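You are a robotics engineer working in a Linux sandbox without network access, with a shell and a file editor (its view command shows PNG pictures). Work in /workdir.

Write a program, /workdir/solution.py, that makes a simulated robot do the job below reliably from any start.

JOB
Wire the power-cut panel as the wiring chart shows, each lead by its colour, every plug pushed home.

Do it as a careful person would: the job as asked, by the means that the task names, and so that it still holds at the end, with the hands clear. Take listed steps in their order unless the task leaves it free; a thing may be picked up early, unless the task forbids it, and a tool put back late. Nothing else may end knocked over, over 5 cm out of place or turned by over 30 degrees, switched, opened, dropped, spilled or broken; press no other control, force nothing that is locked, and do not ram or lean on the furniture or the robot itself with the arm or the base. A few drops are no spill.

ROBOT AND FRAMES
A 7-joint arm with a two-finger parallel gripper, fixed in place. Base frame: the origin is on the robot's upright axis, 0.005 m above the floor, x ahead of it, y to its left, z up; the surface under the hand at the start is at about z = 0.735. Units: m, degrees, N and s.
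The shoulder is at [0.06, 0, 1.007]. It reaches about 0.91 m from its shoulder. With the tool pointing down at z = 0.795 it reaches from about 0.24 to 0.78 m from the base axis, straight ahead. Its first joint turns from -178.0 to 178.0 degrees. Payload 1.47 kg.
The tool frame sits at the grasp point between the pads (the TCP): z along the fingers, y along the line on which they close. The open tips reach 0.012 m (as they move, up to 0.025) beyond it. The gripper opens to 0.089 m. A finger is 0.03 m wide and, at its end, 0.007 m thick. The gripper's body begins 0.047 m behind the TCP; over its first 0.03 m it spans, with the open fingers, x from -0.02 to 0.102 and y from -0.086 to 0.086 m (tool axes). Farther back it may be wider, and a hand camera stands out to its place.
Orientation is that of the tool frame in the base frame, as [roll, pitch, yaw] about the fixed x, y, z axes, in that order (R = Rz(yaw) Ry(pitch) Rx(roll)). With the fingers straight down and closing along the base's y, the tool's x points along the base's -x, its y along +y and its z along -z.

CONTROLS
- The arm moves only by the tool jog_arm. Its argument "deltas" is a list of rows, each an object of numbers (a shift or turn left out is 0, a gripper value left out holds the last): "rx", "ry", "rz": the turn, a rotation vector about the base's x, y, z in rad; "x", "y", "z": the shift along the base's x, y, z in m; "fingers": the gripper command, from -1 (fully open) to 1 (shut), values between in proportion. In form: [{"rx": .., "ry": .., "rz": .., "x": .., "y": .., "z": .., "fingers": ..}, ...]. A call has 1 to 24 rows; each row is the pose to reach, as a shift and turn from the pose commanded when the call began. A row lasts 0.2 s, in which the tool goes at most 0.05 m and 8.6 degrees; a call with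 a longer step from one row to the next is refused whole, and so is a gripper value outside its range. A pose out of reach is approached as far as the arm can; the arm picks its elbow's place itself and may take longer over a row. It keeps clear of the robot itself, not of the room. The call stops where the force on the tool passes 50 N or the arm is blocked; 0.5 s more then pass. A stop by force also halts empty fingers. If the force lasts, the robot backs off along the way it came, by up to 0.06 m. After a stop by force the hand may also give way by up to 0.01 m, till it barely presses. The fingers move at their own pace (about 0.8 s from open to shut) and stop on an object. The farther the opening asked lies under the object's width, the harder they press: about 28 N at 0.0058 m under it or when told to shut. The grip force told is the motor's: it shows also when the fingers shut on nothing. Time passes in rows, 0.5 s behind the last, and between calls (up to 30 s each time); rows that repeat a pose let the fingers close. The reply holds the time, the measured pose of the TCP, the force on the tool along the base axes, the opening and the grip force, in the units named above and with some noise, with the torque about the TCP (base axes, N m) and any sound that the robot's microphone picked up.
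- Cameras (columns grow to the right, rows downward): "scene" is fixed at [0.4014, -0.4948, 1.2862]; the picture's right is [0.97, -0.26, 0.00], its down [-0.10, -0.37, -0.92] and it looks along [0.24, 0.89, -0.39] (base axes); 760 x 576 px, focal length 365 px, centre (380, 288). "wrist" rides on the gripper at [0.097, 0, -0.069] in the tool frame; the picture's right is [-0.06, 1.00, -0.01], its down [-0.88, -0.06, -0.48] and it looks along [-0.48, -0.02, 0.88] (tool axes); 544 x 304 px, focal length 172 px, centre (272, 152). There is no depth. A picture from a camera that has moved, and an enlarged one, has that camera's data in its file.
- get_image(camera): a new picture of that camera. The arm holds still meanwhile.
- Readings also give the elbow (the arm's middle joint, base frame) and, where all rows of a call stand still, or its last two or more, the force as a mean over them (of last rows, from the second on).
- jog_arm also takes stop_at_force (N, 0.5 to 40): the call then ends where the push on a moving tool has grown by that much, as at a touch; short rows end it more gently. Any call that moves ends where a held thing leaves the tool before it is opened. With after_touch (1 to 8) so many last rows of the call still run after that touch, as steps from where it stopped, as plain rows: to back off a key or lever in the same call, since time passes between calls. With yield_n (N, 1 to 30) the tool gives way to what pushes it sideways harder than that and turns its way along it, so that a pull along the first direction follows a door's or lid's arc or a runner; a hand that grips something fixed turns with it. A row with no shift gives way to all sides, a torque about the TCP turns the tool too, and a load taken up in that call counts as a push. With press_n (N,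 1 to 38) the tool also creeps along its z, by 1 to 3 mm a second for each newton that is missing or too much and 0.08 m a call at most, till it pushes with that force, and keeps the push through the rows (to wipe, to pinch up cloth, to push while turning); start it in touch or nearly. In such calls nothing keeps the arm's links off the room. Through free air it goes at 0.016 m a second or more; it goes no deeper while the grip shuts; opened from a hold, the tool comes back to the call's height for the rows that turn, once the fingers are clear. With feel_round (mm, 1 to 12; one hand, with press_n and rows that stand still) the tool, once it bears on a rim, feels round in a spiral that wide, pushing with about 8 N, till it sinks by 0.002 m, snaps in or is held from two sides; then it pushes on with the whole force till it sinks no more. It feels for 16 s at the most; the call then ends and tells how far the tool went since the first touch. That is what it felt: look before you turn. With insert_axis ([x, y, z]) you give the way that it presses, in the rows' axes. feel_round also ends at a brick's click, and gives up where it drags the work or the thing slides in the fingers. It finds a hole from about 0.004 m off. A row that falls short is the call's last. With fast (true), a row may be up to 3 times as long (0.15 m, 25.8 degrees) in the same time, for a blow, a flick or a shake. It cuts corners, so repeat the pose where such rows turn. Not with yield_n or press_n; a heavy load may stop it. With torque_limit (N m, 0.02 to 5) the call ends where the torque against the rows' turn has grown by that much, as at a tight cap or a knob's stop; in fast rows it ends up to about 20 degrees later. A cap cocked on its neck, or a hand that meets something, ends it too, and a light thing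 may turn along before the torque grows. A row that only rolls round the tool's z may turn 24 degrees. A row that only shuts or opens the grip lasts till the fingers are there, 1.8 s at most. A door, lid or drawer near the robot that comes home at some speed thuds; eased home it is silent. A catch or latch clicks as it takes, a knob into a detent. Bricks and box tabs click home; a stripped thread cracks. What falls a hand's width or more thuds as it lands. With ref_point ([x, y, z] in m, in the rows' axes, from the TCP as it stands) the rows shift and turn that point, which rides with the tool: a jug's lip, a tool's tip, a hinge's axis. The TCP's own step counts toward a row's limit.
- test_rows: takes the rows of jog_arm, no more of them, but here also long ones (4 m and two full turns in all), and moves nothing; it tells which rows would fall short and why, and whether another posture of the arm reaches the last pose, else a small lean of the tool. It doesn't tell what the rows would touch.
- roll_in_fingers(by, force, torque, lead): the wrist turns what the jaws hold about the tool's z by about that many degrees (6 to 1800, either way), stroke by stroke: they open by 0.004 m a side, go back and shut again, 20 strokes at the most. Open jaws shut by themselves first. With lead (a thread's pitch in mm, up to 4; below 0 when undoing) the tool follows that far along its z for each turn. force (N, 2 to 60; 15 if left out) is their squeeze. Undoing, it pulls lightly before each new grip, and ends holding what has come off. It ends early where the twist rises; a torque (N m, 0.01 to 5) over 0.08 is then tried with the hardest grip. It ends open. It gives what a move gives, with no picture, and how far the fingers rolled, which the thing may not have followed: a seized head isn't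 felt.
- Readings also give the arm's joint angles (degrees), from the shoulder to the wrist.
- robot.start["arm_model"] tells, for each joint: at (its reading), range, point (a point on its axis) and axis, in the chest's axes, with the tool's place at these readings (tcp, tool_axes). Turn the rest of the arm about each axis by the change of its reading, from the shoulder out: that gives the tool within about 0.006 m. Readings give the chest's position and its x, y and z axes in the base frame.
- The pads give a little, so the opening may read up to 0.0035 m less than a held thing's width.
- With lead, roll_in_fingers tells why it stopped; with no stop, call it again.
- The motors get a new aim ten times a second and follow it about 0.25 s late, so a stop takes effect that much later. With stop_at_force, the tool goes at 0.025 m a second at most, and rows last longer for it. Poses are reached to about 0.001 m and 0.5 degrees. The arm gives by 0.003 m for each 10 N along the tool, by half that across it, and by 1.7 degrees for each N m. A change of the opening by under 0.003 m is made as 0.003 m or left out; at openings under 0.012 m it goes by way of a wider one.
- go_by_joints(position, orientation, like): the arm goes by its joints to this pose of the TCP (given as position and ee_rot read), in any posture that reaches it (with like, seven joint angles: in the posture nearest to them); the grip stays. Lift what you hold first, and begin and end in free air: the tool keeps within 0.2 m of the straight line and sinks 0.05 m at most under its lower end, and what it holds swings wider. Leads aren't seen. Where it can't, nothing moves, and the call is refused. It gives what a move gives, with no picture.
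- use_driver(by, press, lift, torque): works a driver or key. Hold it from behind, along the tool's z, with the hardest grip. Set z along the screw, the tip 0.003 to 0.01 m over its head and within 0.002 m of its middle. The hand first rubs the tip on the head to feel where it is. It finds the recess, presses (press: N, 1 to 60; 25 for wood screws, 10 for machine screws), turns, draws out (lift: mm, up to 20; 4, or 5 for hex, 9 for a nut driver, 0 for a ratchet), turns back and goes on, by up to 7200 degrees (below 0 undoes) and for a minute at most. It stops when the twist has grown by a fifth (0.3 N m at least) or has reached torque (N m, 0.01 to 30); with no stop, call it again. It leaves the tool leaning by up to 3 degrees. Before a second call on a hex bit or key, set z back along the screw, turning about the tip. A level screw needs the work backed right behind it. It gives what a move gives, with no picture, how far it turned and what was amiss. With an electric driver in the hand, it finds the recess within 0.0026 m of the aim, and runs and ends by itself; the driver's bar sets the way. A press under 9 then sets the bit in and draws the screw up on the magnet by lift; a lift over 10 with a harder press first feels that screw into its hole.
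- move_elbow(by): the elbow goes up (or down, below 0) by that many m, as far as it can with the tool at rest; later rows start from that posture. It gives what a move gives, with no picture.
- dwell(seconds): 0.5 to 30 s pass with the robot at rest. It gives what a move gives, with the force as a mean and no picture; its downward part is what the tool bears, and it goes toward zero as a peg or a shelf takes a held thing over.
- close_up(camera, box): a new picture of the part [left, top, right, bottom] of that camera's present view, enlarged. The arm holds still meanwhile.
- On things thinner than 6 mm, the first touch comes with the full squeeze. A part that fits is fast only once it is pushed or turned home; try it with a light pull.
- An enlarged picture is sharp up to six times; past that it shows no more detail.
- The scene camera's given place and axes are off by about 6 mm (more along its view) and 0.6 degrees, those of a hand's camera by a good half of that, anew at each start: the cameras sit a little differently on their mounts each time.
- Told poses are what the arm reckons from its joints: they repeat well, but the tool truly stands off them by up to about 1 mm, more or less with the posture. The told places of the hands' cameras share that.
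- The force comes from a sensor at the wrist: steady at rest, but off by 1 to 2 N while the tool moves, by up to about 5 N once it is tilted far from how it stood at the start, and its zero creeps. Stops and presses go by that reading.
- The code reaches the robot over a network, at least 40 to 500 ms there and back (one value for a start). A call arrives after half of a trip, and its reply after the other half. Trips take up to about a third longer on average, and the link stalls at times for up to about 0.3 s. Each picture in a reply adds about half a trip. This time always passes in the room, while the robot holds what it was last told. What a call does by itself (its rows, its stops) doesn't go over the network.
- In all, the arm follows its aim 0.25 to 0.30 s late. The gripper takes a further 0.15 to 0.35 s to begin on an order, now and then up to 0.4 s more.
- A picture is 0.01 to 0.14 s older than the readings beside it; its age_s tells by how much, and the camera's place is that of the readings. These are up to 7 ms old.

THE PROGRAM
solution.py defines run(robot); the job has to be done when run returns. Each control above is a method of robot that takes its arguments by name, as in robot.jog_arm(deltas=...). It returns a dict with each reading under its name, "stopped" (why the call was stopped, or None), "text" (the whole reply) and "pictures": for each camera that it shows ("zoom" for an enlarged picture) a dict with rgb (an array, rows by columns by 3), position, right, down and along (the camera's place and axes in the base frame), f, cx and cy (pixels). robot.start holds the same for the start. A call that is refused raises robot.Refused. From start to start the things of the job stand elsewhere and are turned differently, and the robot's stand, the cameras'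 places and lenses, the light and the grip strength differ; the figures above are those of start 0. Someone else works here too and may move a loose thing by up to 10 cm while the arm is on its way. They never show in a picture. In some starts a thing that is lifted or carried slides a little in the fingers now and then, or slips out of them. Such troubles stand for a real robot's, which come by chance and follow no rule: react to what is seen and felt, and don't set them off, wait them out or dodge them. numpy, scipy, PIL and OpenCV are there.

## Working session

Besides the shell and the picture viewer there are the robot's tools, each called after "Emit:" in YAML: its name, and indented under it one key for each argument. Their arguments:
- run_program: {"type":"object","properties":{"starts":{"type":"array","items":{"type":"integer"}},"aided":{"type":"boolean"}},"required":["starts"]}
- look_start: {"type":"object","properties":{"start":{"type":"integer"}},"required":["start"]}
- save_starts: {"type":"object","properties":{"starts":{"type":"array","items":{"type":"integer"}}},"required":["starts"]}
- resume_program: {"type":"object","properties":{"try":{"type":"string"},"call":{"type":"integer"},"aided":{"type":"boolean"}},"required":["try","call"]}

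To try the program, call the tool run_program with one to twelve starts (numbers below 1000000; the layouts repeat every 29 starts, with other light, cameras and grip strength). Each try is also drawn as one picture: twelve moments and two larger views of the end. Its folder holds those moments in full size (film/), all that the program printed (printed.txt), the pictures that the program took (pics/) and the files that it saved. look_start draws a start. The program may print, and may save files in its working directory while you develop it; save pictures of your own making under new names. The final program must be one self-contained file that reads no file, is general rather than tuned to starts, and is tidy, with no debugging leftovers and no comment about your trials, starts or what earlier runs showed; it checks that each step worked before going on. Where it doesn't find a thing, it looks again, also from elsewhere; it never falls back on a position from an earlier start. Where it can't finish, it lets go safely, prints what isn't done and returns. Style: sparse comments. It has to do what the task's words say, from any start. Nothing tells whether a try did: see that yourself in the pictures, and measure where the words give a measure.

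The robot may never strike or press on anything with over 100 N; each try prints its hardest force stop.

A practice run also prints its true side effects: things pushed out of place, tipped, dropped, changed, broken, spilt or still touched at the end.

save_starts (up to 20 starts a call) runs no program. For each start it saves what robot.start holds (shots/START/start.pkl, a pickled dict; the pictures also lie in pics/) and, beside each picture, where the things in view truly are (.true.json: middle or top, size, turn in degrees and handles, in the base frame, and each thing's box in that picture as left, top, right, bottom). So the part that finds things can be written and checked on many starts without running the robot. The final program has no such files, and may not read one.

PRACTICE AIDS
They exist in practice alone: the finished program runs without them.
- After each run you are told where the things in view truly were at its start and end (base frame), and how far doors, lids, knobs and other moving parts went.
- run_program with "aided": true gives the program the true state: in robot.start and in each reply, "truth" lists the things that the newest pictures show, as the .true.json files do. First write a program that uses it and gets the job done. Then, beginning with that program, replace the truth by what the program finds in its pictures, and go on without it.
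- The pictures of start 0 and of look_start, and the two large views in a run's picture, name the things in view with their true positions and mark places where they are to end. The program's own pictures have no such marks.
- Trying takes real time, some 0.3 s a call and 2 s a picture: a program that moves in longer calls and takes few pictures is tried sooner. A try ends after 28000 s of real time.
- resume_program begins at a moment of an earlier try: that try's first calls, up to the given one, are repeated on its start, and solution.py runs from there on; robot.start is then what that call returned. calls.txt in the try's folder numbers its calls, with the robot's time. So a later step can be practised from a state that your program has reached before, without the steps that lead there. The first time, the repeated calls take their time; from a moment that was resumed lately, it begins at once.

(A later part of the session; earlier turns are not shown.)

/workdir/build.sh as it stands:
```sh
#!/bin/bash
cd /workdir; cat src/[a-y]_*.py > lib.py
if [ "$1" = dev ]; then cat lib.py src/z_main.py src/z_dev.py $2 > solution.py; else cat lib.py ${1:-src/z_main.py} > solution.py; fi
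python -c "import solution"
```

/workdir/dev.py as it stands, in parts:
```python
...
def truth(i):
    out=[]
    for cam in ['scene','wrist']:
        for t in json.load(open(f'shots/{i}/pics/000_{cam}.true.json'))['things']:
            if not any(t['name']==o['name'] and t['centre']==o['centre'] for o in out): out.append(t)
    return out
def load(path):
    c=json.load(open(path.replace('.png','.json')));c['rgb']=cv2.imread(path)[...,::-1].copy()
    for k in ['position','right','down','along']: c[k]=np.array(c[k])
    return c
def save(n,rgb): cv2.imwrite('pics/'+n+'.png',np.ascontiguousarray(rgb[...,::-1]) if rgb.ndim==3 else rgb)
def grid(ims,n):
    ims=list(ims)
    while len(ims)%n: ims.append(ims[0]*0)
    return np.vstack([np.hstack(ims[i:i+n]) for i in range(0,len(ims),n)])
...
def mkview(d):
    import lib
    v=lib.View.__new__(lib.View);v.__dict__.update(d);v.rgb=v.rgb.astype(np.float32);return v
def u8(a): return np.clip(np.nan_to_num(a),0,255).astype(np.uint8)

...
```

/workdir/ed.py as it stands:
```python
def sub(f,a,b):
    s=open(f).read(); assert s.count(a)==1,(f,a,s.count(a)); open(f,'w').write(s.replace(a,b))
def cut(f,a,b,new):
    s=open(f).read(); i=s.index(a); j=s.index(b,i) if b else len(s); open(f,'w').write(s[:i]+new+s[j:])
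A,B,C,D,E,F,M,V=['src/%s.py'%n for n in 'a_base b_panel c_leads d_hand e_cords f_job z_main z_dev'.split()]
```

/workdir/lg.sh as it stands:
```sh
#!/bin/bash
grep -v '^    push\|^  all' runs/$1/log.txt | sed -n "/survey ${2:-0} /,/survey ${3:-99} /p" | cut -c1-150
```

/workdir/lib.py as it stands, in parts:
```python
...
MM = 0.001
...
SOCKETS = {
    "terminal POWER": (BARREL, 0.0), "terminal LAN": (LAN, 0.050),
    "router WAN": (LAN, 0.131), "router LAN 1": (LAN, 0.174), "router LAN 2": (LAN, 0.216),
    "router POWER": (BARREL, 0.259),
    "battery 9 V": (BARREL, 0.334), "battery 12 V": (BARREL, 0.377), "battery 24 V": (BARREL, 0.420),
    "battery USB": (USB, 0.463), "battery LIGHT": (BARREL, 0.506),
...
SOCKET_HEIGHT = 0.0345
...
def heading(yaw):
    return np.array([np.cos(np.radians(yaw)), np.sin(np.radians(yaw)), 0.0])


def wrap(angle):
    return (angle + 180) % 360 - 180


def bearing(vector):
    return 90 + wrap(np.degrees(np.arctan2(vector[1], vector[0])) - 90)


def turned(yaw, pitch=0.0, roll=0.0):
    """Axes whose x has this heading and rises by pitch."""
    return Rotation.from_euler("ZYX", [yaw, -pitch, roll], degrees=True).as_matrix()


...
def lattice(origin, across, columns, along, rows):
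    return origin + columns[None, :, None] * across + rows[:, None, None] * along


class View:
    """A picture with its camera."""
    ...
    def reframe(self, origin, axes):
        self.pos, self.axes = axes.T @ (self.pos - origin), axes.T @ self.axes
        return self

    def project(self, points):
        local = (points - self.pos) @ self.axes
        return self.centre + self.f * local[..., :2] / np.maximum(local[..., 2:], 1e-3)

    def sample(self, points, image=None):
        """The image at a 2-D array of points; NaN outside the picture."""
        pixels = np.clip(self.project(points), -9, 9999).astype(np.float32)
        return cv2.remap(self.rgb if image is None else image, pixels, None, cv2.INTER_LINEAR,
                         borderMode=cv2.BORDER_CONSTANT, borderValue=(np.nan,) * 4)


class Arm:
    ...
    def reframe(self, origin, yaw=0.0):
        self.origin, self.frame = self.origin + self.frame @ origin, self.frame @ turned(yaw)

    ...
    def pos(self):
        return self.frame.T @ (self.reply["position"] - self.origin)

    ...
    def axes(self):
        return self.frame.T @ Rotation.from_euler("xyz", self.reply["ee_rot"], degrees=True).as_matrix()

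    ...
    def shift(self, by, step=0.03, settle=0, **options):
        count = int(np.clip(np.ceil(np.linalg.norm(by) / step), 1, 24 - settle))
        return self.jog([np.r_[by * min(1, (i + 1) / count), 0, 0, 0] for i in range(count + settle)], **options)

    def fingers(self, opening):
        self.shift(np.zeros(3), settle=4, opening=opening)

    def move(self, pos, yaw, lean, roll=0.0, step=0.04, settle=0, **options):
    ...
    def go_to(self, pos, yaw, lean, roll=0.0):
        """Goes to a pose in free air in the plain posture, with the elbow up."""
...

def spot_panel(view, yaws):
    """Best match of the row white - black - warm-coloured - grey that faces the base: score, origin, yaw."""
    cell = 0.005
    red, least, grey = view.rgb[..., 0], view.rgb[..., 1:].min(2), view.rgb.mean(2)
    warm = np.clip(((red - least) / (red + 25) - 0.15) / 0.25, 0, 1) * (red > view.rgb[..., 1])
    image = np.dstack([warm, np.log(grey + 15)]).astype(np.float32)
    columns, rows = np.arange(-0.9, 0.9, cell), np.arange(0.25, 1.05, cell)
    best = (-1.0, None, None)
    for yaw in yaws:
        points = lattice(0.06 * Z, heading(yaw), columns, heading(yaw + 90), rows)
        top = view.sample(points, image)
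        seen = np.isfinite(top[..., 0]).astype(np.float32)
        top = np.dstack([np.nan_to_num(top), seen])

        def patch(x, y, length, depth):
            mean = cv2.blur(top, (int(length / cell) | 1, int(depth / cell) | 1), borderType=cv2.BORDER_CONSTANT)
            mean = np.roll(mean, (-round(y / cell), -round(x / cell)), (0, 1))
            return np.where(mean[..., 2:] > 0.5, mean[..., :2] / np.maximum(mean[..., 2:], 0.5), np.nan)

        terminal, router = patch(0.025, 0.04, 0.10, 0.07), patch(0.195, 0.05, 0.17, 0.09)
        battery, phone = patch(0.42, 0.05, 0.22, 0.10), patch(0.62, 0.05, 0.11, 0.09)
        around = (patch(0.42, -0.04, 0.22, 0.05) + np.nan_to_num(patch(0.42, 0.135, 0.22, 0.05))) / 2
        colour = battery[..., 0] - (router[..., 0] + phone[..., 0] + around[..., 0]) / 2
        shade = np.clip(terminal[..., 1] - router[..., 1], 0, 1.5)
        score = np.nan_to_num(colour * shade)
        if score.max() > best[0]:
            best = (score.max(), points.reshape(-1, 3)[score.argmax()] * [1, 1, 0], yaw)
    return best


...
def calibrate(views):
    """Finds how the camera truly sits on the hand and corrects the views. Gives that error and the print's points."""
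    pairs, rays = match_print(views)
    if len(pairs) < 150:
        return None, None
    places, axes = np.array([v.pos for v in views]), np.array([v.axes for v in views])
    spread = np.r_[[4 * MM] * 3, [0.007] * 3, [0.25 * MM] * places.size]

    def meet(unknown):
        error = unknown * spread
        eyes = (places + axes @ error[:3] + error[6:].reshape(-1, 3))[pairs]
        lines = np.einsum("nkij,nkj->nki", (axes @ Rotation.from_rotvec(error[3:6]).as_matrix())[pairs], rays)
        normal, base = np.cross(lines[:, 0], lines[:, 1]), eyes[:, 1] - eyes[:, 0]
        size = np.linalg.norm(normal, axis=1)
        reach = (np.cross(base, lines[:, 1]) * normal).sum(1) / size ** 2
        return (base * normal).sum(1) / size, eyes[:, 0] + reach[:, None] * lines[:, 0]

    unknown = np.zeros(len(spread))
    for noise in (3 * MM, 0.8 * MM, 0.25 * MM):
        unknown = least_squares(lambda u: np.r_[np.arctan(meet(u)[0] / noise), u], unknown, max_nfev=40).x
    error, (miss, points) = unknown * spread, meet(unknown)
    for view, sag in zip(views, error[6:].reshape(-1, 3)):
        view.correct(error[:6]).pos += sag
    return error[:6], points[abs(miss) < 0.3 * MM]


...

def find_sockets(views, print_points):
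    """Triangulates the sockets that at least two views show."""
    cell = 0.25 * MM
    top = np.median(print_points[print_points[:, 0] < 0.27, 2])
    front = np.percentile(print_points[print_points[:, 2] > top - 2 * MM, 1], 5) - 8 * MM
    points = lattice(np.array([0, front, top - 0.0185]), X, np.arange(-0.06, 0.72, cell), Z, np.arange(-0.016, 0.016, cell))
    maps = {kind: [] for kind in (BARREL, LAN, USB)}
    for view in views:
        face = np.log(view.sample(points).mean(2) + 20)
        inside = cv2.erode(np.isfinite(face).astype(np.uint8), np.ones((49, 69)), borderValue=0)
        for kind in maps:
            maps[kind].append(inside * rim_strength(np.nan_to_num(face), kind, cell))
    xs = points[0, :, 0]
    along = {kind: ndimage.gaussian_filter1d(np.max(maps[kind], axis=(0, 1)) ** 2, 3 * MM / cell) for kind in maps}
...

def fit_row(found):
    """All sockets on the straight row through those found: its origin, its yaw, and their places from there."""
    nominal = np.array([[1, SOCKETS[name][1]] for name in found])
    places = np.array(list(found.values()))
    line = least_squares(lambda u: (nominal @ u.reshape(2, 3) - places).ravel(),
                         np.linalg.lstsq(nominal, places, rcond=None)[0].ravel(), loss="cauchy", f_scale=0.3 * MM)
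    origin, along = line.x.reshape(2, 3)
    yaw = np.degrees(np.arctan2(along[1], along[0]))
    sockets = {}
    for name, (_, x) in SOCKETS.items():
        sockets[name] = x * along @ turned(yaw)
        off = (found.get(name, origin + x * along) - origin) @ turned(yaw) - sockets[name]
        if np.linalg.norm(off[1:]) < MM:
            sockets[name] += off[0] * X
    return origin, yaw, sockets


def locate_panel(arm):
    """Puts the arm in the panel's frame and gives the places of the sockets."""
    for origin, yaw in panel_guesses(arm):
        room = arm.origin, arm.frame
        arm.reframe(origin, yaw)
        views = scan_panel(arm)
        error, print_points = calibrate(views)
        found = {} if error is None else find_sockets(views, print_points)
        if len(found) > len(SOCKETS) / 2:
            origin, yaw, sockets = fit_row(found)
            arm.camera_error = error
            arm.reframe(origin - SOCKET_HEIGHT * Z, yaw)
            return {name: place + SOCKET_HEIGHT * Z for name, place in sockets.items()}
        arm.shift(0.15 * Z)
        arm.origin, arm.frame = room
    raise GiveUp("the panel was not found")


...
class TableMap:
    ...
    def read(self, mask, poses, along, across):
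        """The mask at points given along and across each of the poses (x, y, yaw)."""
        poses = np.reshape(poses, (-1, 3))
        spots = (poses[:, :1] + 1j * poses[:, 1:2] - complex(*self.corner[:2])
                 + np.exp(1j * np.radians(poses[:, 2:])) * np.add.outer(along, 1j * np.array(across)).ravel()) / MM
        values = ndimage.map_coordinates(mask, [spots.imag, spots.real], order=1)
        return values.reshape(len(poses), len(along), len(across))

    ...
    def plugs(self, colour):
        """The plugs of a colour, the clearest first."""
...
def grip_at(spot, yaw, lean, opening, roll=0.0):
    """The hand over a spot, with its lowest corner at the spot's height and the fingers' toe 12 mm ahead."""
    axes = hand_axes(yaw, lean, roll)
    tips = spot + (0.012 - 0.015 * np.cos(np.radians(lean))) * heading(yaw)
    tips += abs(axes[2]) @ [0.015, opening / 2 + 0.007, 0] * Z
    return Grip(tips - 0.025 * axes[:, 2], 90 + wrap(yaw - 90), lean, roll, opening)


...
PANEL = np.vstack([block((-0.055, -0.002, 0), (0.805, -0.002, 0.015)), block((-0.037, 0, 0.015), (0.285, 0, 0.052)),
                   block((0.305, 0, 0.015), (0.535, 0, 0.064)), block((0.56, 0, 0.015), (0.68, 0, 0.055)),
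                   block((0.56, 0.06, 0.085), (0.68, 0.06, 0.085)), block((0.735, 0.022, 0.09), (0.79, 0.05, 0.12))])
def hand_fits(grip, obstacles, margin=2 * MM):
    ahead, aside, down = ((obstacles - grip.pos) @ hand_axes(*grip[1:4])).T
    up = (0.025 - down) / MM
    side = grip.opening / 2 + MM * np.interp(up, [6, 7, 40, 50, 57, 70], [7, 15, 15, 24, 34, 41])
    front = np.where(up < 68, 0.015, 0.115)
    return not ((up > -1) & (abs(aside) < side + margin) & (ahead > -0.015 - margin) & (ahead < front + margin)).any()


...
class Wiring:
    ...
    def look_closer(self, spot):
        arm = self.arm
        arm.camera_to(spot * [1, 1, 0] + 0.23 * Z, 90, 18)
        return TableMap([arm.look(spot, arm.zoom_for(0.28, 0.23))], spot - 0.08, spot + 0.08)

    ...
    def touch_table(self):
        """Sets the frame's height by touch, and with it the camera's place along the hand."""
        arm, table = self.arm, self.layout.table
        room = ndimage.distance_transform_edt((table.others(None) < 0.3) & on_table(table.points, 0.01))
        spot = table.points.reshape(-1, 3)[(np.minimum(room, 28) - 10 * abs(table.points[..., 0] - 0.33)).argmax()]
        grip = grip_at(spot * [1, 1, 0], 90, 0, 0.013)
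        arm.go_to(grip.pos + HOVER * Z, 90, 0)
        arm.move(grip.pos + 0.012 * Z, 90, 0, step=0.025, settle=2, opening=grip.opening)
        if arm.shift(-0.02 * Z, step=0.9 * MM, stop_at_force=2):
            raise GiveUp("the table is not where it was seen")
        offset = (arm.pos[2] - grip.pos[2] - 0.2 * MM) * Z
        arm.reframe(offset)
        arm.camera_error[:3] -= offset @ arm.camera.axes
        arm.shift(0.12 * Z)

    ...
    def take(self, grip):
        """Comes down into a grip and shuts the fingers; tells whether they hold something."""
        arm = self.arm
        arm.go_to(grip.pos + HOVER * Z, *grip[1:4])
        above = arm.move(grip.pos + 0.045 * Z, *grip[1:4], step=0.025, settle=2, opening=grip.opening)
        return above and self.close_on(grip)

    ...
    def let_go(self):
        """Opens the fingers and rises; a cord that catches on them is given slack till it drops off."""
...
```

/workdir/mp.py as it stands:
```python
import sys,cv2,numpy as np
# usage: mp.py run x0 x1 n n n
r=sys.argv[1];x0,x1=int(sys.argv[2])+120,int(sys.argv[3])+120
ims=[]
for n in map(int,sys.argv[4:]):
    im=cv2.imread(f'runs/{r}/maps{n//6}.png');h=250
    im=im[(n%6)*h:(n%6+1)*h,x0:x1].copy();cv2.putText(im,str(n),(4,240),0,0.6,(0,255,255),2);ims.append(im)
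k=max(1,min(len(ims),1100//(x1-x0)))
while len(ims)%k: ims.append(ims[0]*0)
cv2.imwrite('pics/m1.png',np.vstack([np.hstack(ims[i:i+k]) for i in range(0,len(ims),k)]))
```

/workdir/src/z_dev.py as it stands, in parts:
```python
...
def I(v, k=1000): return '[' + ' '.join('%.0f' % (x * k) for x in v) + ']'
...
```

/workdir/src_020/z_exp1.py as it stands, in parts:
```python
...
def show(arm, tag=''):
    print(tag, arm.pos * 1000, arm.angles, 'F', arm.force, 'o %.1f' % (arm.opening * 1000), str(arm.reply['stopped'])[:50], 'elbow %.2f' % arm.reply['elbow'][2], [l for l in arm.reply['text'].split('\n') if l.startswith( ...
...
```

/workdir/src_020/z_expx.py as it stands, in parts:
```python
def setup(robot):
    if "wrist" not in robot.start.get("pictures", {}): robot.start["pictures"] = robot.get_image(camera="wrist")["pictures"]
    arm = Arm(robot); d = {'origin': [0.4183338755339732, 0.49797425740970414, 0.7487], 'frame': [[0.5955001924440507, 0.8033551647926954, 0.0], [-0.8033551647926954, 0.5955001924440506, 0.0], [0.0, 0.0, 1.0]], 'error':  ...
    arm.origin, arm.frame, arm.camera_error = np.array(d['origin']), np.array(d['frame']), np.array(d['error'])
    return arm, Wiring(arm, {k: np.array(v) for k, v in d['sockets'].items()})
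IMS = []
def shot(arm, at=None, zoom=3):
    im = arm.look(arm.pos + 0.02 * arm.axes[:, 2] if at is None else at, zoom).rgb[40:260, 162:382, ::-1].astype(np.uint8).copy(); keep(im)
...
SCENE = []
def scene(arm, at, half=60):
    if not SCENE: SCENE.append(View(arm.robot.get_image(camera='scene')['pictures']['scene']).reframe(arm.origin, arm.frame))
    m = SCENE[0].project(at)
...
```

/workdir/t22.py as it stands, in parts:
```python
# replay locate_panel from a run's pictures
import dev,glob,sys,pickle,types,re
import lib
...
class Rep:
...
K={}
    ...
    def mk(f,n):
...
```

View /workdir/pics/m1.png

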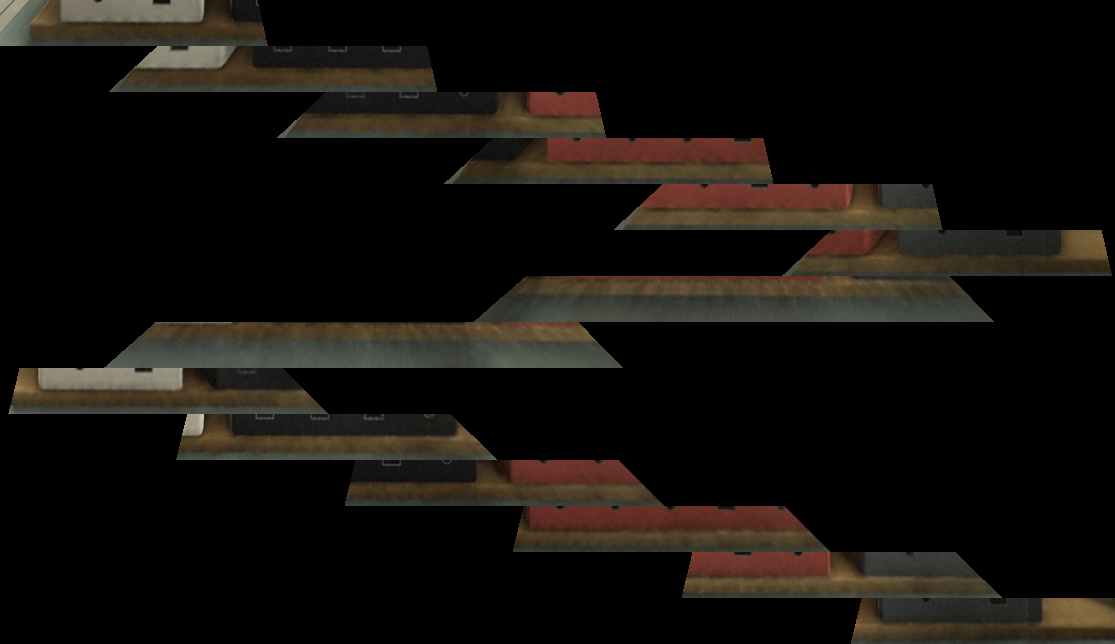

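```bash
cd /workdir && cat > p.py <<'EOF'
from ed import *
sub(B,'''    return error[:6], points[abs(miss) < 0.3 * MM]''','''    apart = np.linalg.norm(places[pairs[:, 0]] - places[pairs[:, 1]], axis=1)
    return error[:6], points[(abs(miss) < 0.3 * MM) & (apart > 0.05)]''')
sub(B,'''    top = np.median(print_points[print_points[:, 0] < 0.27, 2])
    front = np.percentile(print_points[print_points[:, 2] > top - 2 * MM, 1], 5) - 8 * MM
''','''    top = np.median(print_points[abs(print_points[:, 0] - 0.42) > 0.15, 2])
    front = np.percentile(print_points[abs(print_points[:, 2] - top) < 2 * MM, 1], 5) - margin
''')
sub(B,'''def find_sockets(views, print_points):
    """Triangulates the sockets that at least two views show."""''','''def find_sockets(views, print_points, margin):
    """Triangulates the sockets that at least two views show, on a face that lies this margin before the print."""''')
cut(B,'def fit_row','def locate_panel','''def fit_row(found):
    """The straight row through the sockets found, if most lie on it: its origin, its yaw, and all places from there."""
    if len(found) < ENOUGH_SOCKETS:
        return None
    nominal = np.array([[1, SOCKETS[name][1]] for name in found])
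    places = np.array(list(found.values()))
    line = least_squares(lambda u: (nominal @ u.reshape(2, 3) - places).ravel(),
                         np.linalg.lstsq(nominal, places, rcond=None)[0].ravel(), loss="cauchy", f_scale=0.3 * MM)
    origin, along = line.x.reshape(2, 3)
    yaw = np.degrees(np.arctan2(along[1], along[0]))
    sockets = {name: x * along @ turned(yaw) + SOCKET_HEIGHT * Z for name, (_, x) in SOCKETS.items()}
    offsets = {name: off for name, off in zip(found, -line.fun.reshape(-1, 3) @ turned(yaw))
               if np.linalg.norm(off * [0.5, 1, 1]) < MM}
    for name, off in offsets.items():
        sockets[name] += off[0] * X
    return (origin - SOCKET_HEIGHT * Z, yaw, sockets) if len(offsets) >= ENOUGH_SOCKETS else None


''')
cut(B,'        found = {} if error','        arm.shift(0.15','''        for margin in () if error is None else (8, 14, 2, 20):
            row = fit_row(find_sockets(views, print_points, margin * MM))
            if row:
                origin, yaw, sockets = row
                arm.camera_error = error
                arm.reframe(origin, yaw)
                return sockets
''')
sub(B,'''def spot_panel''','''ENOUGH_SOCKETS = 9


def spot_panel''')
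EOF
python p.py && ./build.sh dev && cat > ta.py <<'EOF'
from t22 import *
f=lib.fit_row
def fr(found):
    for n in range(13,5,-1):
        lib.ENOUGH_SOCKETS=n
        if f(found): break
    print('on row',n,end=' ');lib.ENOUGH_SOCKETS=9;return f(found)
lib.fit_row=fr
for run in sys.argv[1:]:
    run=run[5:];a=Rep(run);so=locate_panel(a)
    pp=K['calibrate'][1];top = np.median(pp[abs(pp[:, 0]-.42)>.15, 2]);front = np.percentile(pp[abs(pp[:, 2]-top)< 2 * MM, 1], 5)
    s=np.median(list(K['find_sockets'].values()),0)
    print(run,a.camera_error*1000,len(pp),'margin %.1f drop %.1f y %.1f'%((front-s[1])*1000,(top-s[2])*1000,s[1]*1000),'z %.1f'%(a.origin[2]*1000))
EOF
python ta.py runs/023_* runs/020_*
```

```text
on row 13 023_start18 [  0.2   0.4   3.   -3.1  -6.2 -10. ] 967 margin 7.1 drop 18.1 y -7.8 z 733.4
on row 13 023_start19 [ 0.3 -1.5 -6.8  1.2 -2.3  3.8] 1041 margin 9.8 drop 18.0 y -2.7 z 740.8
on row 13 023_start20 [ 2.  -1.9  2.  -4.4  0.5  3.9] 635 margin 10.1 drop 18.0 y -17.9 z 749.2
on row 13 023_start21 [-1.4 -1.4  6.2 -3.5  0.9  7.5] 864 margin 9.4 drop 18.1 y -14.4 z 739.4
on row 11 023_start22 [ 2.1 -0.2  7.6 -3.1 -5.9 -3.3] 652 margin 8.8 drop 18.0 y -14.9 z 743.7
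on row 13 023_start23 [ 2.  -2.7 -1.1  3.7 -0.6 -6. ] 977 margin 7.4 drop 18.0 y 2.4 z 730.9
on row 12 023_start24 [ 1.5  0.9  4.7  1.5  0.3 -4.1] 959 margin 8.5 drop 18.0 y -11.5 z 735.6
on row 12 023_start25 [-1.1  0.3  4.   0.1  3.4 -2.3] 791 margin 9.5 drop 17.9 y -7.5 z 735.0
on row 13 023_start26 [-0.4 -0.7  0.9 -0.9  2.6 -4.3] 1009 margin 7.4 drop 18.1 y -8.1 z 740.8
on row 13 023_start27 [-2.8  0.6  0.5  0.3 -1.1  0.9] 1050 margin 7.6 drop 18.1 y -11.9 z 741.5
on row 13 023_start28 [ 1.9 -3.8 -5.5  3.1 -0.5 -3. ] 1048 margin 8.8 drop 18.0 y -0.6 z 734.5
on row 12 020_start10 [ -2.4   1.3   2.8   3.    2.9 -10.3] 599 margin 8.0 drop 17.8 y 3.0 z 736.7
on row 13 020_start11 [ 3.4 -2.   3.4 -2.5 -0.2  2.2] 696 margin 9.3 drop 18.1 y -12.4 z 747.5
on row 13 020_start12 [ 2.1  1.  -3.3  5.5 -0.6 -3.8] 811 margin 8.4 drop 17.9 y -8.3 z 743.4
on row 13 020_start13 [-4.1 -2.5  0.4  0.7 -4.3  7.2] 845 margin 9.4 drop 18.0 y -10.0 z 747.9
on row 12 020_start14 [-1.2 -0.9 -0.   3.9 -4.9  3.6] 598 margin 9.1 drop 18.1 y -12.6 z 748.9
on row 12 020_start15 [-1.  -2.3 -0.4  2.7 -6.6  4.6] 949 margin 9.8 drop 18.0 y -8.4 z 741.4
on row 12 020_start16 [-0.6 -3.1 -5.4 -3.8 -2.4  0.9] 1143 margin 9.6 drop 18.1 y -4.4 z 734.4
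on row 13 020_start17 [-2.7 -0.5 -5.9 -5.8 -1.  -0.2] 1171 margin 9.0 drop 18.0 y -5.2 z 735.9
on row 13 020_start3 [-0.6 -2.9 -0.2 -0.4 -1.4 -8.1] 744 margin 8.4 drop 18.1 y -11.4 z 746.6
on row 13 020_start6 [-2.1  0.2 -4.1 -0.9  1.1 -9.4] 862 margin 6.7 drop 18.1 y -12.7 z 747.3
```

```bash
cd /workdir && cat > tb.py <<'EOF'
from t18 import *
d=pickle.load(open('runs/023_start20/data.pkl','rb'))
v=dev.mkview([c for c in d['close'] if c[0]==10][0][2]);print(v.pos)
ims=[]
im=dev.u8(v.rgb).copy()
for p in v.project(PANEL[PANEL[:,0]>0.7]): cv2.circle(im,tuple(p.astype(int).tolist()),1,(255,0,0),-1)
ims.append(im)
for w in d['surveys'][10]['views']:
    v=dev.mkview(w)
    if v.pos[0]>.65:
        im=dev.u8(v.rgb).copy()
        for p in v.project(PANEL[PANEL[:,0]>0.7]): cv2.circle(im,tuple(p.astype(int).tolist()),0,(255,0,0),-1)
        ims.append(im)
dev.save('m1',dev.grid(ims,2))
fr=d['frame'];o,R=np.array(fr['origin']),np.array(fr['frame'])
for t in dev.truth(20):
    c=R.T@(t['centre']-o)
    if c[0]>0.68 and 'plug' not in t['name']: print(t['name'],c.round(3),t['size'],t.get('foot_top_z'))
EOF
python tb.py
```

```text
[ 0.8074 -0.0301  0.2287]
```

View /workdir/pics/m1.png

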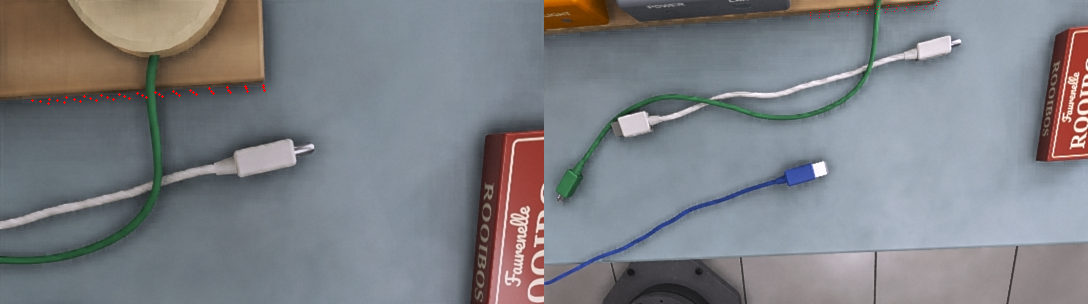

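```bash
cd /workdir && cat > tb.py <<'EOF'
from t18 import *
ims=[]
for k in (20,22):
    d=pickle.load(open(f'runs/023_start{k}/data.pkl','rb'))
    fr=d['frame'];o,R=np.array(fr['origin']),np.array(fr['frame'])
    for f in ('000_scene','002_wrist'):
        v=View(dev.load(f'runs/023_start{k}/pics/{f}.png')).reframe(o,R)
        m=v.project(np.array([.8,.03,.08])).astype(int);h=55
        im=cv2.resize(cv2.getRectSubPix(dev.u8(v.rgb),(2*h+1,2*h+1),tuple(m.astype(float))),None,fx=3,fy=3,interpolation=cv2.INTER_CUBIC)
        for p in v.project(PANEL[(PANEL[:,0]>0.7)]): cv2.circle(im,tuple(((p-m+h)*3+1).astype(int).tolist()),0,(255,0,0),-1)
        ims.append(im)
    print([(t['name'],(R.T@(t['centre']-o)).round(3).tolist(),t['size']) for t in dev.truth(k) if 'plug' not in t['name'] and 'lead' not in t['name']])
dev.save('m1',dev.grid(ims,4))
EOF
python tb.py; grep -n "^32[0-9] " runs/023_start20/calls.txt | head -8
```

```text
320:320 727.4 s jog_arm
321:321 730.5 s go_by_joints
322:322 731.0 s close_up
323:323 733.0 s go_by_joints
324:324 733.5 s close_up
325:325 736.3 s go_by_joints
326:326 736.7 s close_up
327:327 738.8 s go_by_jointsTraceback (most recent call last):
  File "/workdir/tb.py", line 7, in <module>
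    v=View(dev.load(f'runs/023_start{k}/pics/{f}.png')).reframe(o,R)
           ~~~~~~~~^^^^^^^^^^^^^^^^^^^^^^^^^^^^^^^^^^^
  File "/workdir/dev.py", line 26, in load
    c=json.load(open(path.replace('.png','.json')));c['rgb']=cv2.imread(path)[...,::-1].copy()
                ~~~~^^^^^^^^^^^^^^^^^^^^^^^^^^^^^^
FileNotFoundError: [Errno 2] No such file or directory: 'runs/023_start20/pics/002_wrist.json'
```

View /workdir/pics/m1.png

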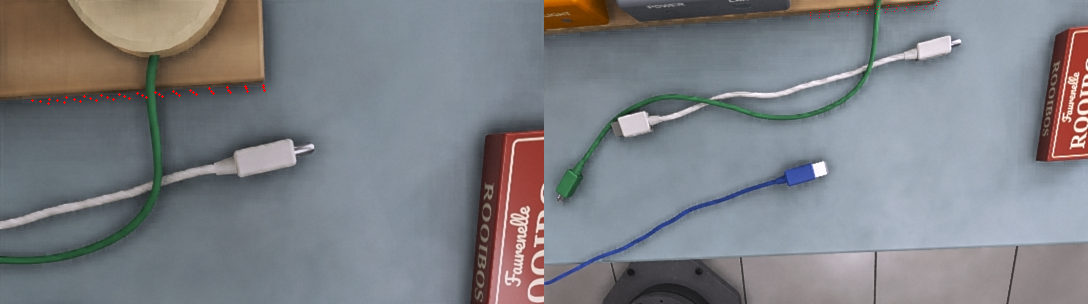

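```bash
cd /workdir && sed -i "s/for f in ('000_scene','002_wrist'):/for f in sorted(glob.glob(f'runs\/023_start{k}\/pics\/*.png'))[0:3:2]:/; s/dev.load(f'runs.*png'))/dev.load(f))/" tb.py && python tb.py
```

```text
[]
[]
```

View /workdir/pics/m1.png

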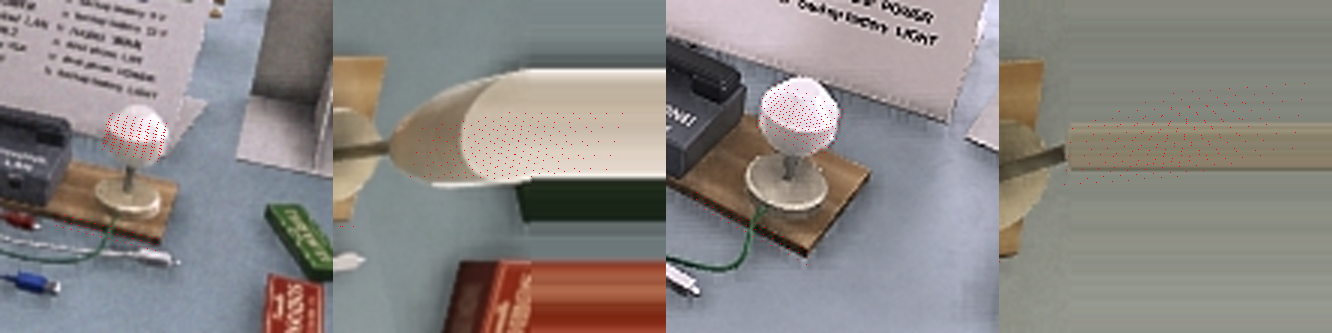

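```bash
cd /workdir && cat > e7.py <<'EOF'
def _run(robot):
    arm, job = setup(robot)
    print(arm.pos*1000, arm.opening)
    arm.fingers(0.019)
    arm.shift(-0.05*Z)
    arm.shift(-0.07*Z, step=3*MM, stop_at_force=3); print(arm.pos*1000, arm.force)
    scene(arm, np.array([.78,0,.12]), 50)
    arm.shift(0.12*Z)
    cam = SCENE[0].pos; p = np.array([0.7,-0.3,0.3]); d = cam - p - 0.05*Z
    yaw = bearing(-d); lean = -np.degrees(np.arcsin(d[2]/np.linalg.norm(d)))
    arm.go_to(p, yaw, lean)
    m = SCENE[0].project(arm.pos - 0.07*arm.axes[:,2])
    out=[]
    for o in (0.019, 0.045):
        arm.fingers(o)
        v = View(robot.close_up(camera='scene', box=np.r_[m-90, m+90].tolist())['pictures']['zoom']).reframe(arm.origin, arm.frame)
        im = np.nan_to_num(v.sample(lattice(arm.pos+0.025*arm.axes[:,2], arm.axes[:,1], np.arange(-.1,.1,MM/2), arm.axes[:,2], np.arange(-.2,.02,MM/2)))).astype(np.uint8)[...,::-1].copy()
        for up in range(0,200,2):
            s = o*500+np.interp(up, [6, 7, 40, 50, 57, 70], [7, 15, 15, 24, 34, 41])
            for k in (-1,1): cv2.circle(im,(int(200+2*k*s),400-2*up),2*(up%20==0),(0,0,255),-1)
        out.append(im)
    cv2.imwrite('v.png', np.hstack(out+[cv2.resize(IMS[0],(440,440))]))
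EOF
python mkexp.py 023_start20 e7.py && ./build.sh dev src/z_expx.py; sed -n 316,320p runs/023_start20/calls.txt
```

```text
316 716.5 s go_by_joints
317 718.4 s jog_arm
318 720.4 s jog_arm
319 722.3 s jog_arm
320 727.4 s jog_arm
```

Emit:
resume_program:
  try: "023_start20"
  call: 319

```text
start 20: the program ran to its end; ended at 742 s after 12 calls; force stops 2, the hardest at 69 N; side effects: none; picture: runs/024_start20/film.png
truly, at the start (base frame, m): red lead middle [0.58, 0.206, 0.752]; red plug middle [0.402, 0.393, 0.755], turned 60.0 degrees; red plug middle [0.739, 0.01, 0.755], turned -147.0 degrees; black lead middle [0.394, 0.352, 0.752]; black plug middle [0.52, 0.256, 0.755], turned -118.0 degrees; yellow lead middle [0.341, 0.359, 0.752]; yellow plug middle [0.228, 0.461, 0.756], turned 52.0 degrees; yellow plug middle [0.454, 0.255, 0.756], turned -129.0 degrees; blue lead middle [0.479, 0.16, 0.752]; blue plug middle [0.268, 0.398, 0.756], turned 45.0 degrees; blue plug middle [0.686, -0.082, 0.756], turned -140.0 degrees; white lead middle [0.718, -0.01, 0.752]; white plug middle [0.618, 0.083, 0.754], turned 47.0 degrees; white plug middle [0.819, -0.103, 0.755], turned -133.0 degrees; green lead middle [0.69, 0.016, 0.755]; green plug middle [0.557, 0.164, 0.755], turned 38.0 degrees
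truly, at the end (base frame, m): red lead middle [0.356, 0.334, 0.762]; red plug middle [0.543, 0.277, 0.783], turned -52.0 degrees; black lead middle [0.463, 0.244, 0.767]; black plug middle [0.497, 0.336, 0.783], turned -52.0 degrees; black plug middle [0.569, 0.243, 0.783], turned -53.0 degrees; yellow lead middle [0.328, 0.419, 0.767]; yellow plug middle [0.369, 0.502, 0.783], turned -52.0 degrees; yellow plug middle [0.419, 0.438, 0.783], turned -52.0 degrees; blue lead middle [0.462, 0.132, 0.756]; blue plug middle [0.472, 0.371, 0.783], turned -52.0 degrees; blue plug middle [0.672, -0.07, 0.756], turned -129.0 degrees; white lead middle [0.718, -0.01, 0.752]; white plug middle [0.618, 0.083, 0.754], turned 47.0 degrees; white plug middle [0.819, -0.103, 0.755], turned -133.0 degrees; green lead middle [0.69, 0.015, 0.755]; green plug middle [0.531, 0.115, 0.755], turned 84.0 degrees
[793.3 -33.6 100.2] 0.0192
[801.4 -33.5  72.4] [-0.2 -0.1  0.3]
```

View /workdir/runs/024_start20/v.png

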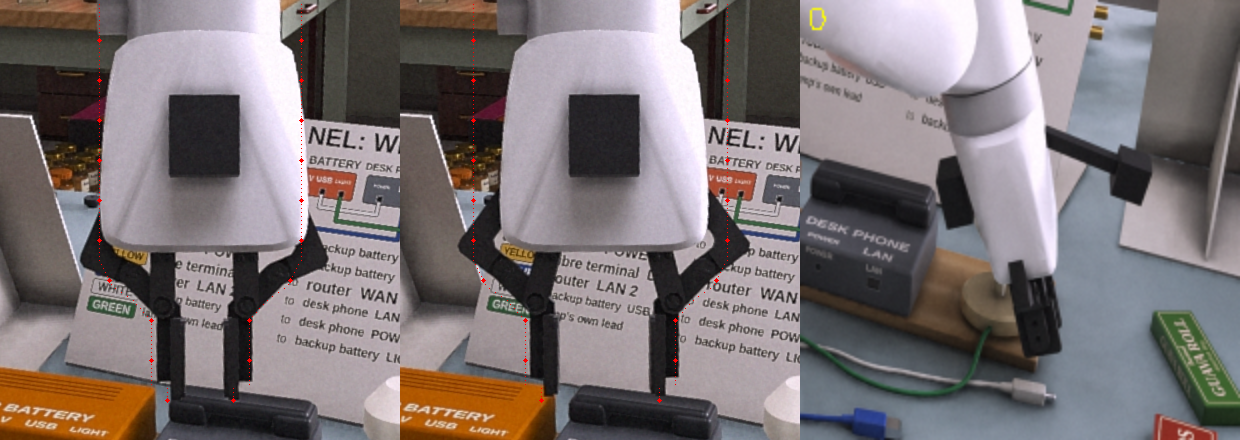

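```bash
cd /workdir && cat > p.py <<'EOF'
from ed import *
sub(D,'[6, 7, 40, 50, 57, 70], [7, 15, 15, 24, 34, 41]','[6, 7, 40, 50, 57, 63], [7, 15, 15, 26, 38, 53]')
sub(D,'''    front = np.where(up < 68, 0.015, 0.115)
''','''    back, front = np.where(up < 68, 0.015, 0.03), np.where(up < 68, 0.015, 0.115)
''')
sub(D,'(ahead > -0.015 - margin)','(ahead > -back - margin)')
sub(F,'''step=0.025, settle=2, opening=grip.opening)
        return above''','''step=0.01, opening=grip.opening, stop_at_force=6)
        return above''')
EOF
python p.py; ./lg.sh 023_start22 6 10 | cut -c1-110; grep -A3 '^wire whiL' runs/023_start22/log.txt | grep -o '^wire whiL.*\|o [0-9.]* call' | tr '\n' ' ' | sed 's/wire whiL white//g; s/call//g' | cut -c1-1100; python mp.py 023_start22 380 740 0 6 7 8 9 10 16 20 21
```

```text
--- survey 6 call 215 blaR whiL blaL:3.8 whiR:0.7 bluL:2.1 bluR
wire blaR black12(285,-48,29;0.87) 
  take [279 -51 28] [28 8 0] True dz 0.2 o 12.2 call 221
  press home 18 N lean 7.9
--- survey 7 call 244 whiL blaL:4.2 whiR:0.7 bluL:1.3 bluR
wire whiL white12(386,-127,185;0.64) 
  take [390 -126 28] [184 8 0] True dz -0.4 o 9.9 call 250
  roll_over None
--- survey 8 call 266 whiL:1.0 blaL:4.2 whiR:0.4 bluL:1.3 bluR
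wire whiL white12(331,-144,144;0.67) 
  take [335 -146 31] [144 8 0] True dz -0.5 o 9.9 call 272
  roll_over None
--- survey 9 call 288 whiL:1.0 blaL:4.2 whiR:0.4 bluL:1.3 bluR
wire whiL white12(329,-148,146;0.66) 
      refused go_by_joints it found no way there; nothing moved
  clear 0.3 link 4 to [393 -172 26] 154 plug [360 -149 0]
      ! row 16: touch5 [363 -171 25] [-0.7  0.4  0.6]
  take [363 -171 26] [154 0 0] True dz -0.0 o 2.7 call 297
--- survey 10 call 312 whiL blaL:4.2 whiR:0.4 bluL:1.3 bluR
12(386,-127,185;0.64)  o 9.9  12(331,-144,144;0.67)  o 9.9  12(329,-148,146;0.66)  12(355,-154,146;0.65)  o 9.9  12(398,-121,158;0.63)  o 9.9  12(396,-125,160;0.62)  17(399,-141,156;0.00)  o 9.9  12(429,-150,98;0.60)  o 9.9  12(437,-151,91;0.80)  12(437,-152,90;0.84)  12(444,-152,86;0.81)  12(443,-153,88;0.85)  o 2.7  12(457,-109,50;0.78)  o 9.9  12(449,-122,69;0.82)  o 9.9  12(450,-134,78;0.86)  o 9.9  12(457,-150,83;0.87)  o 9.9  12(457,-152,86;0.87)  12(462,-152,82;0.78)  12(461,-154,82;0.87)  12(468,-152,77;0.80)  12(464,-155,80;0.82)  12(470,-152,74;0.82)  o 9.9  12(465,-156,80;0.85)  12(472,-153,75;0.84)  o 9.9  12(470,-157,80;0.78)  12(465,-152,77;0.83)  o 2.7  12(470,-134,67;0.83)  o 9.9  12(467,-135,70;0.85)  o 9.9  
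```

View /workdir/pics/m1.png

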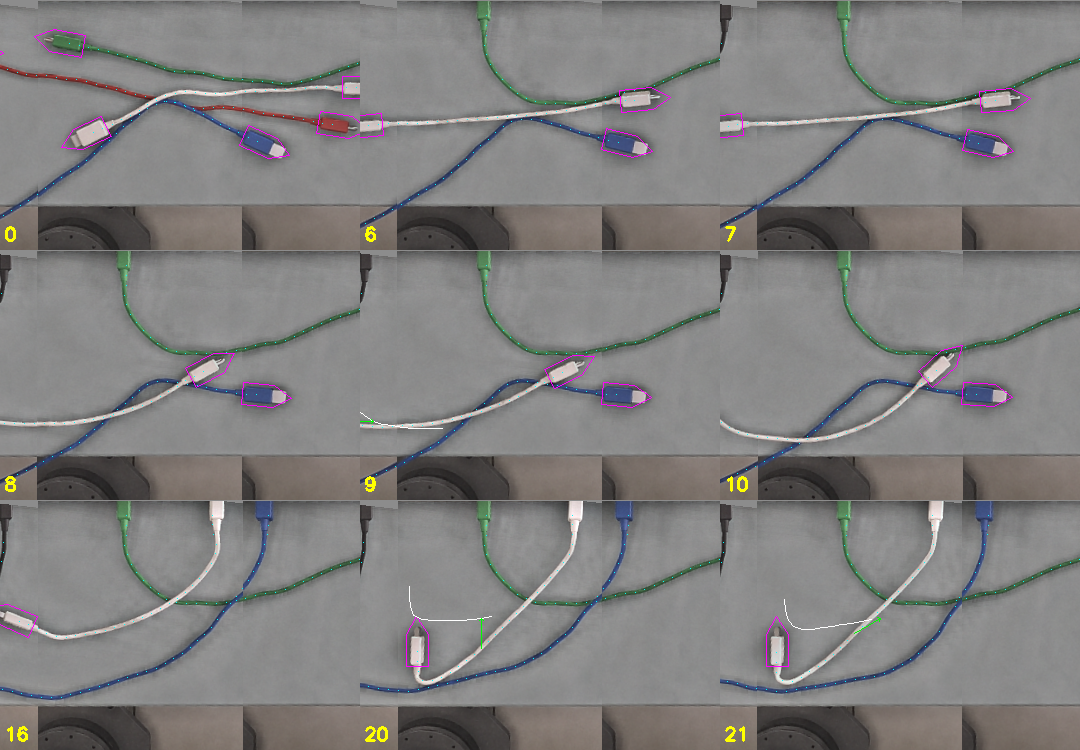

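```bash
cd /workdir && python -c "
import dev
print([t for t in dev.truth(22) if t['name']=='white plug'][0])" && cat > e7.py <<'EOF'
def state(arm, tag):
    out=[]
    for cam in ('scene',):
        for t in arm.robot.get_image(camera=cam).get('truth'):
            if t['name']=='white plug':
                out.append('%s%s y%.0f t%.0f h%.1f'%('U' if max(t['size'][:2])>.014 else 'B',I(arm.frame.T@(np.array(t['centre'])-arm.origin)),wrap(t['yaw']+90-bearing(arm.frame[:,0])),t['tilt'],1000*np.ptp(t['foot_top_z'])))
    print(tag,*out); scene(arm,np.array([.5,-.12,.03]),65)
def _run(robot):
    arm, job = setup(robot)
    plug = job.look_closer(np.array([.386,-.127,0])).plugs('white')[0]
    state(arm,'start')
    grip = grip_at(plug.pos + 1.3 * MM * Z, plug.yaw, 8, 0.022)
    job.take(grip)
    arm.shift(0.015*Z)
    for roll in (-30,-56):
        g = grip_at(plug.pos + MM * Z, plug.yaw, 8, 0.016, roll)
        arm.move(g.pos+0.01*Z, *g[1:4], step=0.01, stop_at_force=6); state(arm,roll)
    arm.move(g.pos, *g[1:4], step=3*MM, stop_at_force=4)
    arm.fingers(g.opening); state(arm,'open')
    arm.shift(-0.03*heading(g.yaw-90)+4*MM*Z, step=5*MM, stop_at_force=6)
    job.let_go(); state(arm,'gone')
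EOF
python mkexp.py 023_start22 e7.py && ./build.sh dev src/z_expx.py
```

```text
{'name': 'white plug', 'centre': [0.455, 0.125, 0.75], 'size': [0.017, 0.01, 0.047], 'yaw': 65.0, 'tilt': 86, 'foot_top_z': [0.744, 0.757], 'box': [335, 342, 352, 349]}
```

Emit:
resume_program:
  try: "023_start22"
  call: 244
  aided: true

```text
start 22: the program ran to its end; ended at 530 s after 27 calls; force stops 0; side effects: none; picture: runs/025_start22/film.png
truly, at the start (base frame, m): red lead middle [0.482, 0.175, 0.747]; red plug middle [0.355, 0.41, 0.751], turned 26.0 degrees; red plug middle [0.614, -0.057, 0.75], turned -150.0 degrees; black lead middle [0.344, 0.403, 0.747]; black plug middle [0.248, 0.533, 0.75], turned 37.0 degrees; black plug middle [0.441, 0.274, 0.75], turned -146.0 degrees; yellow lead middle [0.283, 0.363, 0.747]; yellow plug middle [0.212, 0.497, 0.751], turned 37.0 degrees; yellow plug middle [0.383, 0.253, 0.751], turned -121.0 degrees; blue lead middle [0.353, 0.188, 0.747]; blue plug middle [0.187, 0.435, 0.751], turned 20.0 degrees; blue plug middle [0.554, -0.011, 0.751], turned -165.0 degrees; white lead middle [0.565, 0.049, 0.75]; white plug middle [0.455, 0.125, 0.75], turned 65.0 degrees; white plug middle [0.657, -0.052, 0.75], turned -142.0 degrees; green lead middle [0.62, 0.04, 0.748]
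truly, at the end (base frame, m): red lead middle [0.271, 0.358, 0.757]; red plug middle [0.46, 0.307, 0.777], turned -51.0 degrees; black lead middle [0.351, 0.311, 0.761]; black plug middle [0.487, 0.274, 0.778], turned -51.0 degrees; blue lead middle [0.338, 0.18, 0.744]; blue plug middle [0.555, -0.013, 0.751], turned -155.0 degrees; white lead middle [0.5, 0.102, 0.751]; white plug middle [0.407, 0.201, 0.753], turned 66.0 degrees; white plug middle [0.597, 0.005, 0.752], turned -136.0 degrees; green lead middle [0.612, 0.034, 0.754]; green plug middle [0.569, 0.175, 0.778], turned -51.0 degrees
start U[383 -126 9] y-153 t90 h17.0 B[656 -100 8] y6 t90 h16.0
-30 U[384 -129 26] y-174 t91 h20.0 B[655 -101 8] y7 t90 h16.0
-56 U[383 -131 27] y-175 t90 h18.0 B[655 -101 8] y7 t90 h16.0
open U[382 -123 9] y-153 t90 h17.0 B[654 -100 8] y5 t90 h16.0
gone U[382 -123 9] y-153 t90 h17.0 B[654 -100 8] y5 t90 h16.0
```

View /workdir/runs/025_start22/v.png

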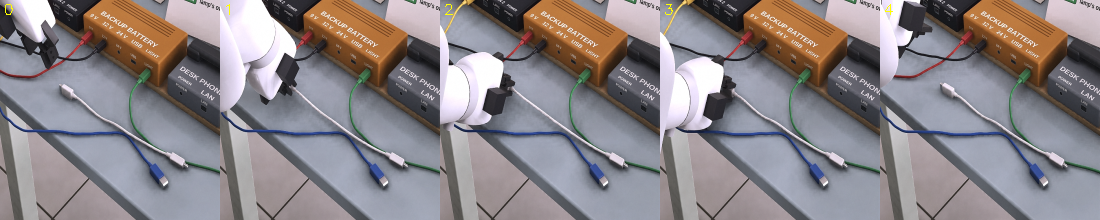

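```bash
cd /workdir && python - <<'EOF'
s=open('e7.py').read();s=s[:s.index('def _run')].replace("; scene(arm,np.array([.5,-.12,.03]),65)","")
open('e_state.py','w').write(s)
open('e7.py','w').write(s+'''
def _run(robot):
    arm, job = setup(robot)
    pos=np.array([.386,-.127,0])
    for way in (1,1,1,-1,-1,-1,-1,-1):
        plug = job.look_closer(pos).plugs('white')[0]; pos=plug.pos; shot(arm,pos,5)
        g = grip_at(plug.pos + (13 if plug.width<.015 else 8) * MM * Z, plug.yaw, 0, 0.0)
        side = way*heading(plug.yaw+90)
        arm.go_to(g.pos-0.028*side+0.06*Z, *g[1:4]); arm.fingers(0)
        arm.move(g.pos-0.028*side, *g[1:4], step=4*MM, stop_at_force=4)
        arm.shift(0.035*side, step=2*MM, stop_at_force=6)
        arm.shift(0.1*Z); state(arm,way)
''')
EOF
python mkexp.py 023_start22 e7.py && ./build.sh dev src/z_expx.py
```

```text
(no output)
```

Emit:
resume_program:
  try: "023_start22"
  call: 244
  aided: true

```text
start 22: the program ran to its end; ended at 631 s after 73 calls; force stops 0; side effects: none; picture: runs/026_start22/film.png
truly, at the start (base frame, m): red lead middle [0.482, 0.175, 0.747]; red plug middle [0.355, 0.41, 0.751], turned 26.0 degrees; red plug middle [0.614, -0.057, 0.75], turned -150.0 degrees; black lead middle [0.344, 0.403, 0.747]; black plug middle [0.248, 0.533, 0.75], turned 37.0 degrees; black plug middle [0.441, 0.274, 0.75], turned -146.0 degrees; yellow lead middle [0.283, 0.363, 0.747]; yellow plug middle [0.212, 0.497, 0.751], turned 37.0 degrees; yellow plug middle [0.383, 0.253, 0.751], turned -121.0 degrees; blue lead middle [0.353, 0.188, 0.747]; blue plug middle [0.187, 0.435, 0.751], turned 20.0 degrees; blue plug middle [0.554, -0.011, 0.751], turned -165.0 degrees; white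 lead middle [0.565, 0.049, 0.75]; white plug middle [0.455, 0.125, 0.75], turned 65.0 degrees; white plug middle [0.657, -0.052, 0.75], turned -142.0 degrees; green lead middle [0.62, 0.04, 0.748]
truly, at the end (base frame, m): red lead middle [0.271, 0.358, 0.757]; red plug middle [0.248, 0.565, 0.779], turned -50.0 degrees; red plug middle [0.46, 0.307, 0.777], turned -51.0 degrees; black lead middle [0.351, 0.311, 0.761]; black plug middle [0.219, 0.402, 0.751], turned 59.0 degrees; black plug middle [0.487, 0.274, 0.778], turned -51.0 degrees; yellow lead middle [0.259, 0.432, 0.763]; yellow plug middle [0.281, 0.528, 0.778], turned -50.0 degrees; yellow plug middle [0.332, 0.465, 0.778], turned -50.0 degrees; blue lead middle [0.338, 0.18, 0.744]; blue plug middle [0.187, 0.431, 0.751], turned 9.0 degrees; blue plug middle [0.555, -0.013, 0.751], turned -155.0 degrees; white lead middle [0.51, 0.121, 0.747]; white plug middle [0.44, 0.238, 0.749], turned 37.0 degrees; white plug middle [0.585, 0.008, 0.75], turned -139.0 degrees; green lead middle [0.612, 0.034, 0.755]
1 U[385 -140 5] y-170 t90 h10.0 B[656 -104 6] y7 t90 h12.0
1 U[387 -153 5] y-166 t90 h10.0 B[656 -104 6] y6 t90 h12.0
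1 U[392 -173 5] y-160 t90 h10.0 B[655 -104 6] y6 t90 h12.0
-1 U[385 -155 5] y-163 t90 h10.0 B[653 -105 6] y8 t90 h12.0
-1 U[381 -136 5] y-168 t90 h10.0 B[652 -105 6] y9 t90 h12.0
-1 U[376 -115 5] y-172 t90 h10.0 B[649 -105 6] y4 t90 h12.0
-1 U[374 -95 5] y-178 t90 h10.0 B[647 -106 6] y3 t90 h12.0
-1 U[375 -74 5] y178 t90 h10.0 B[644 -108 6] y2 t90 h12.0
```

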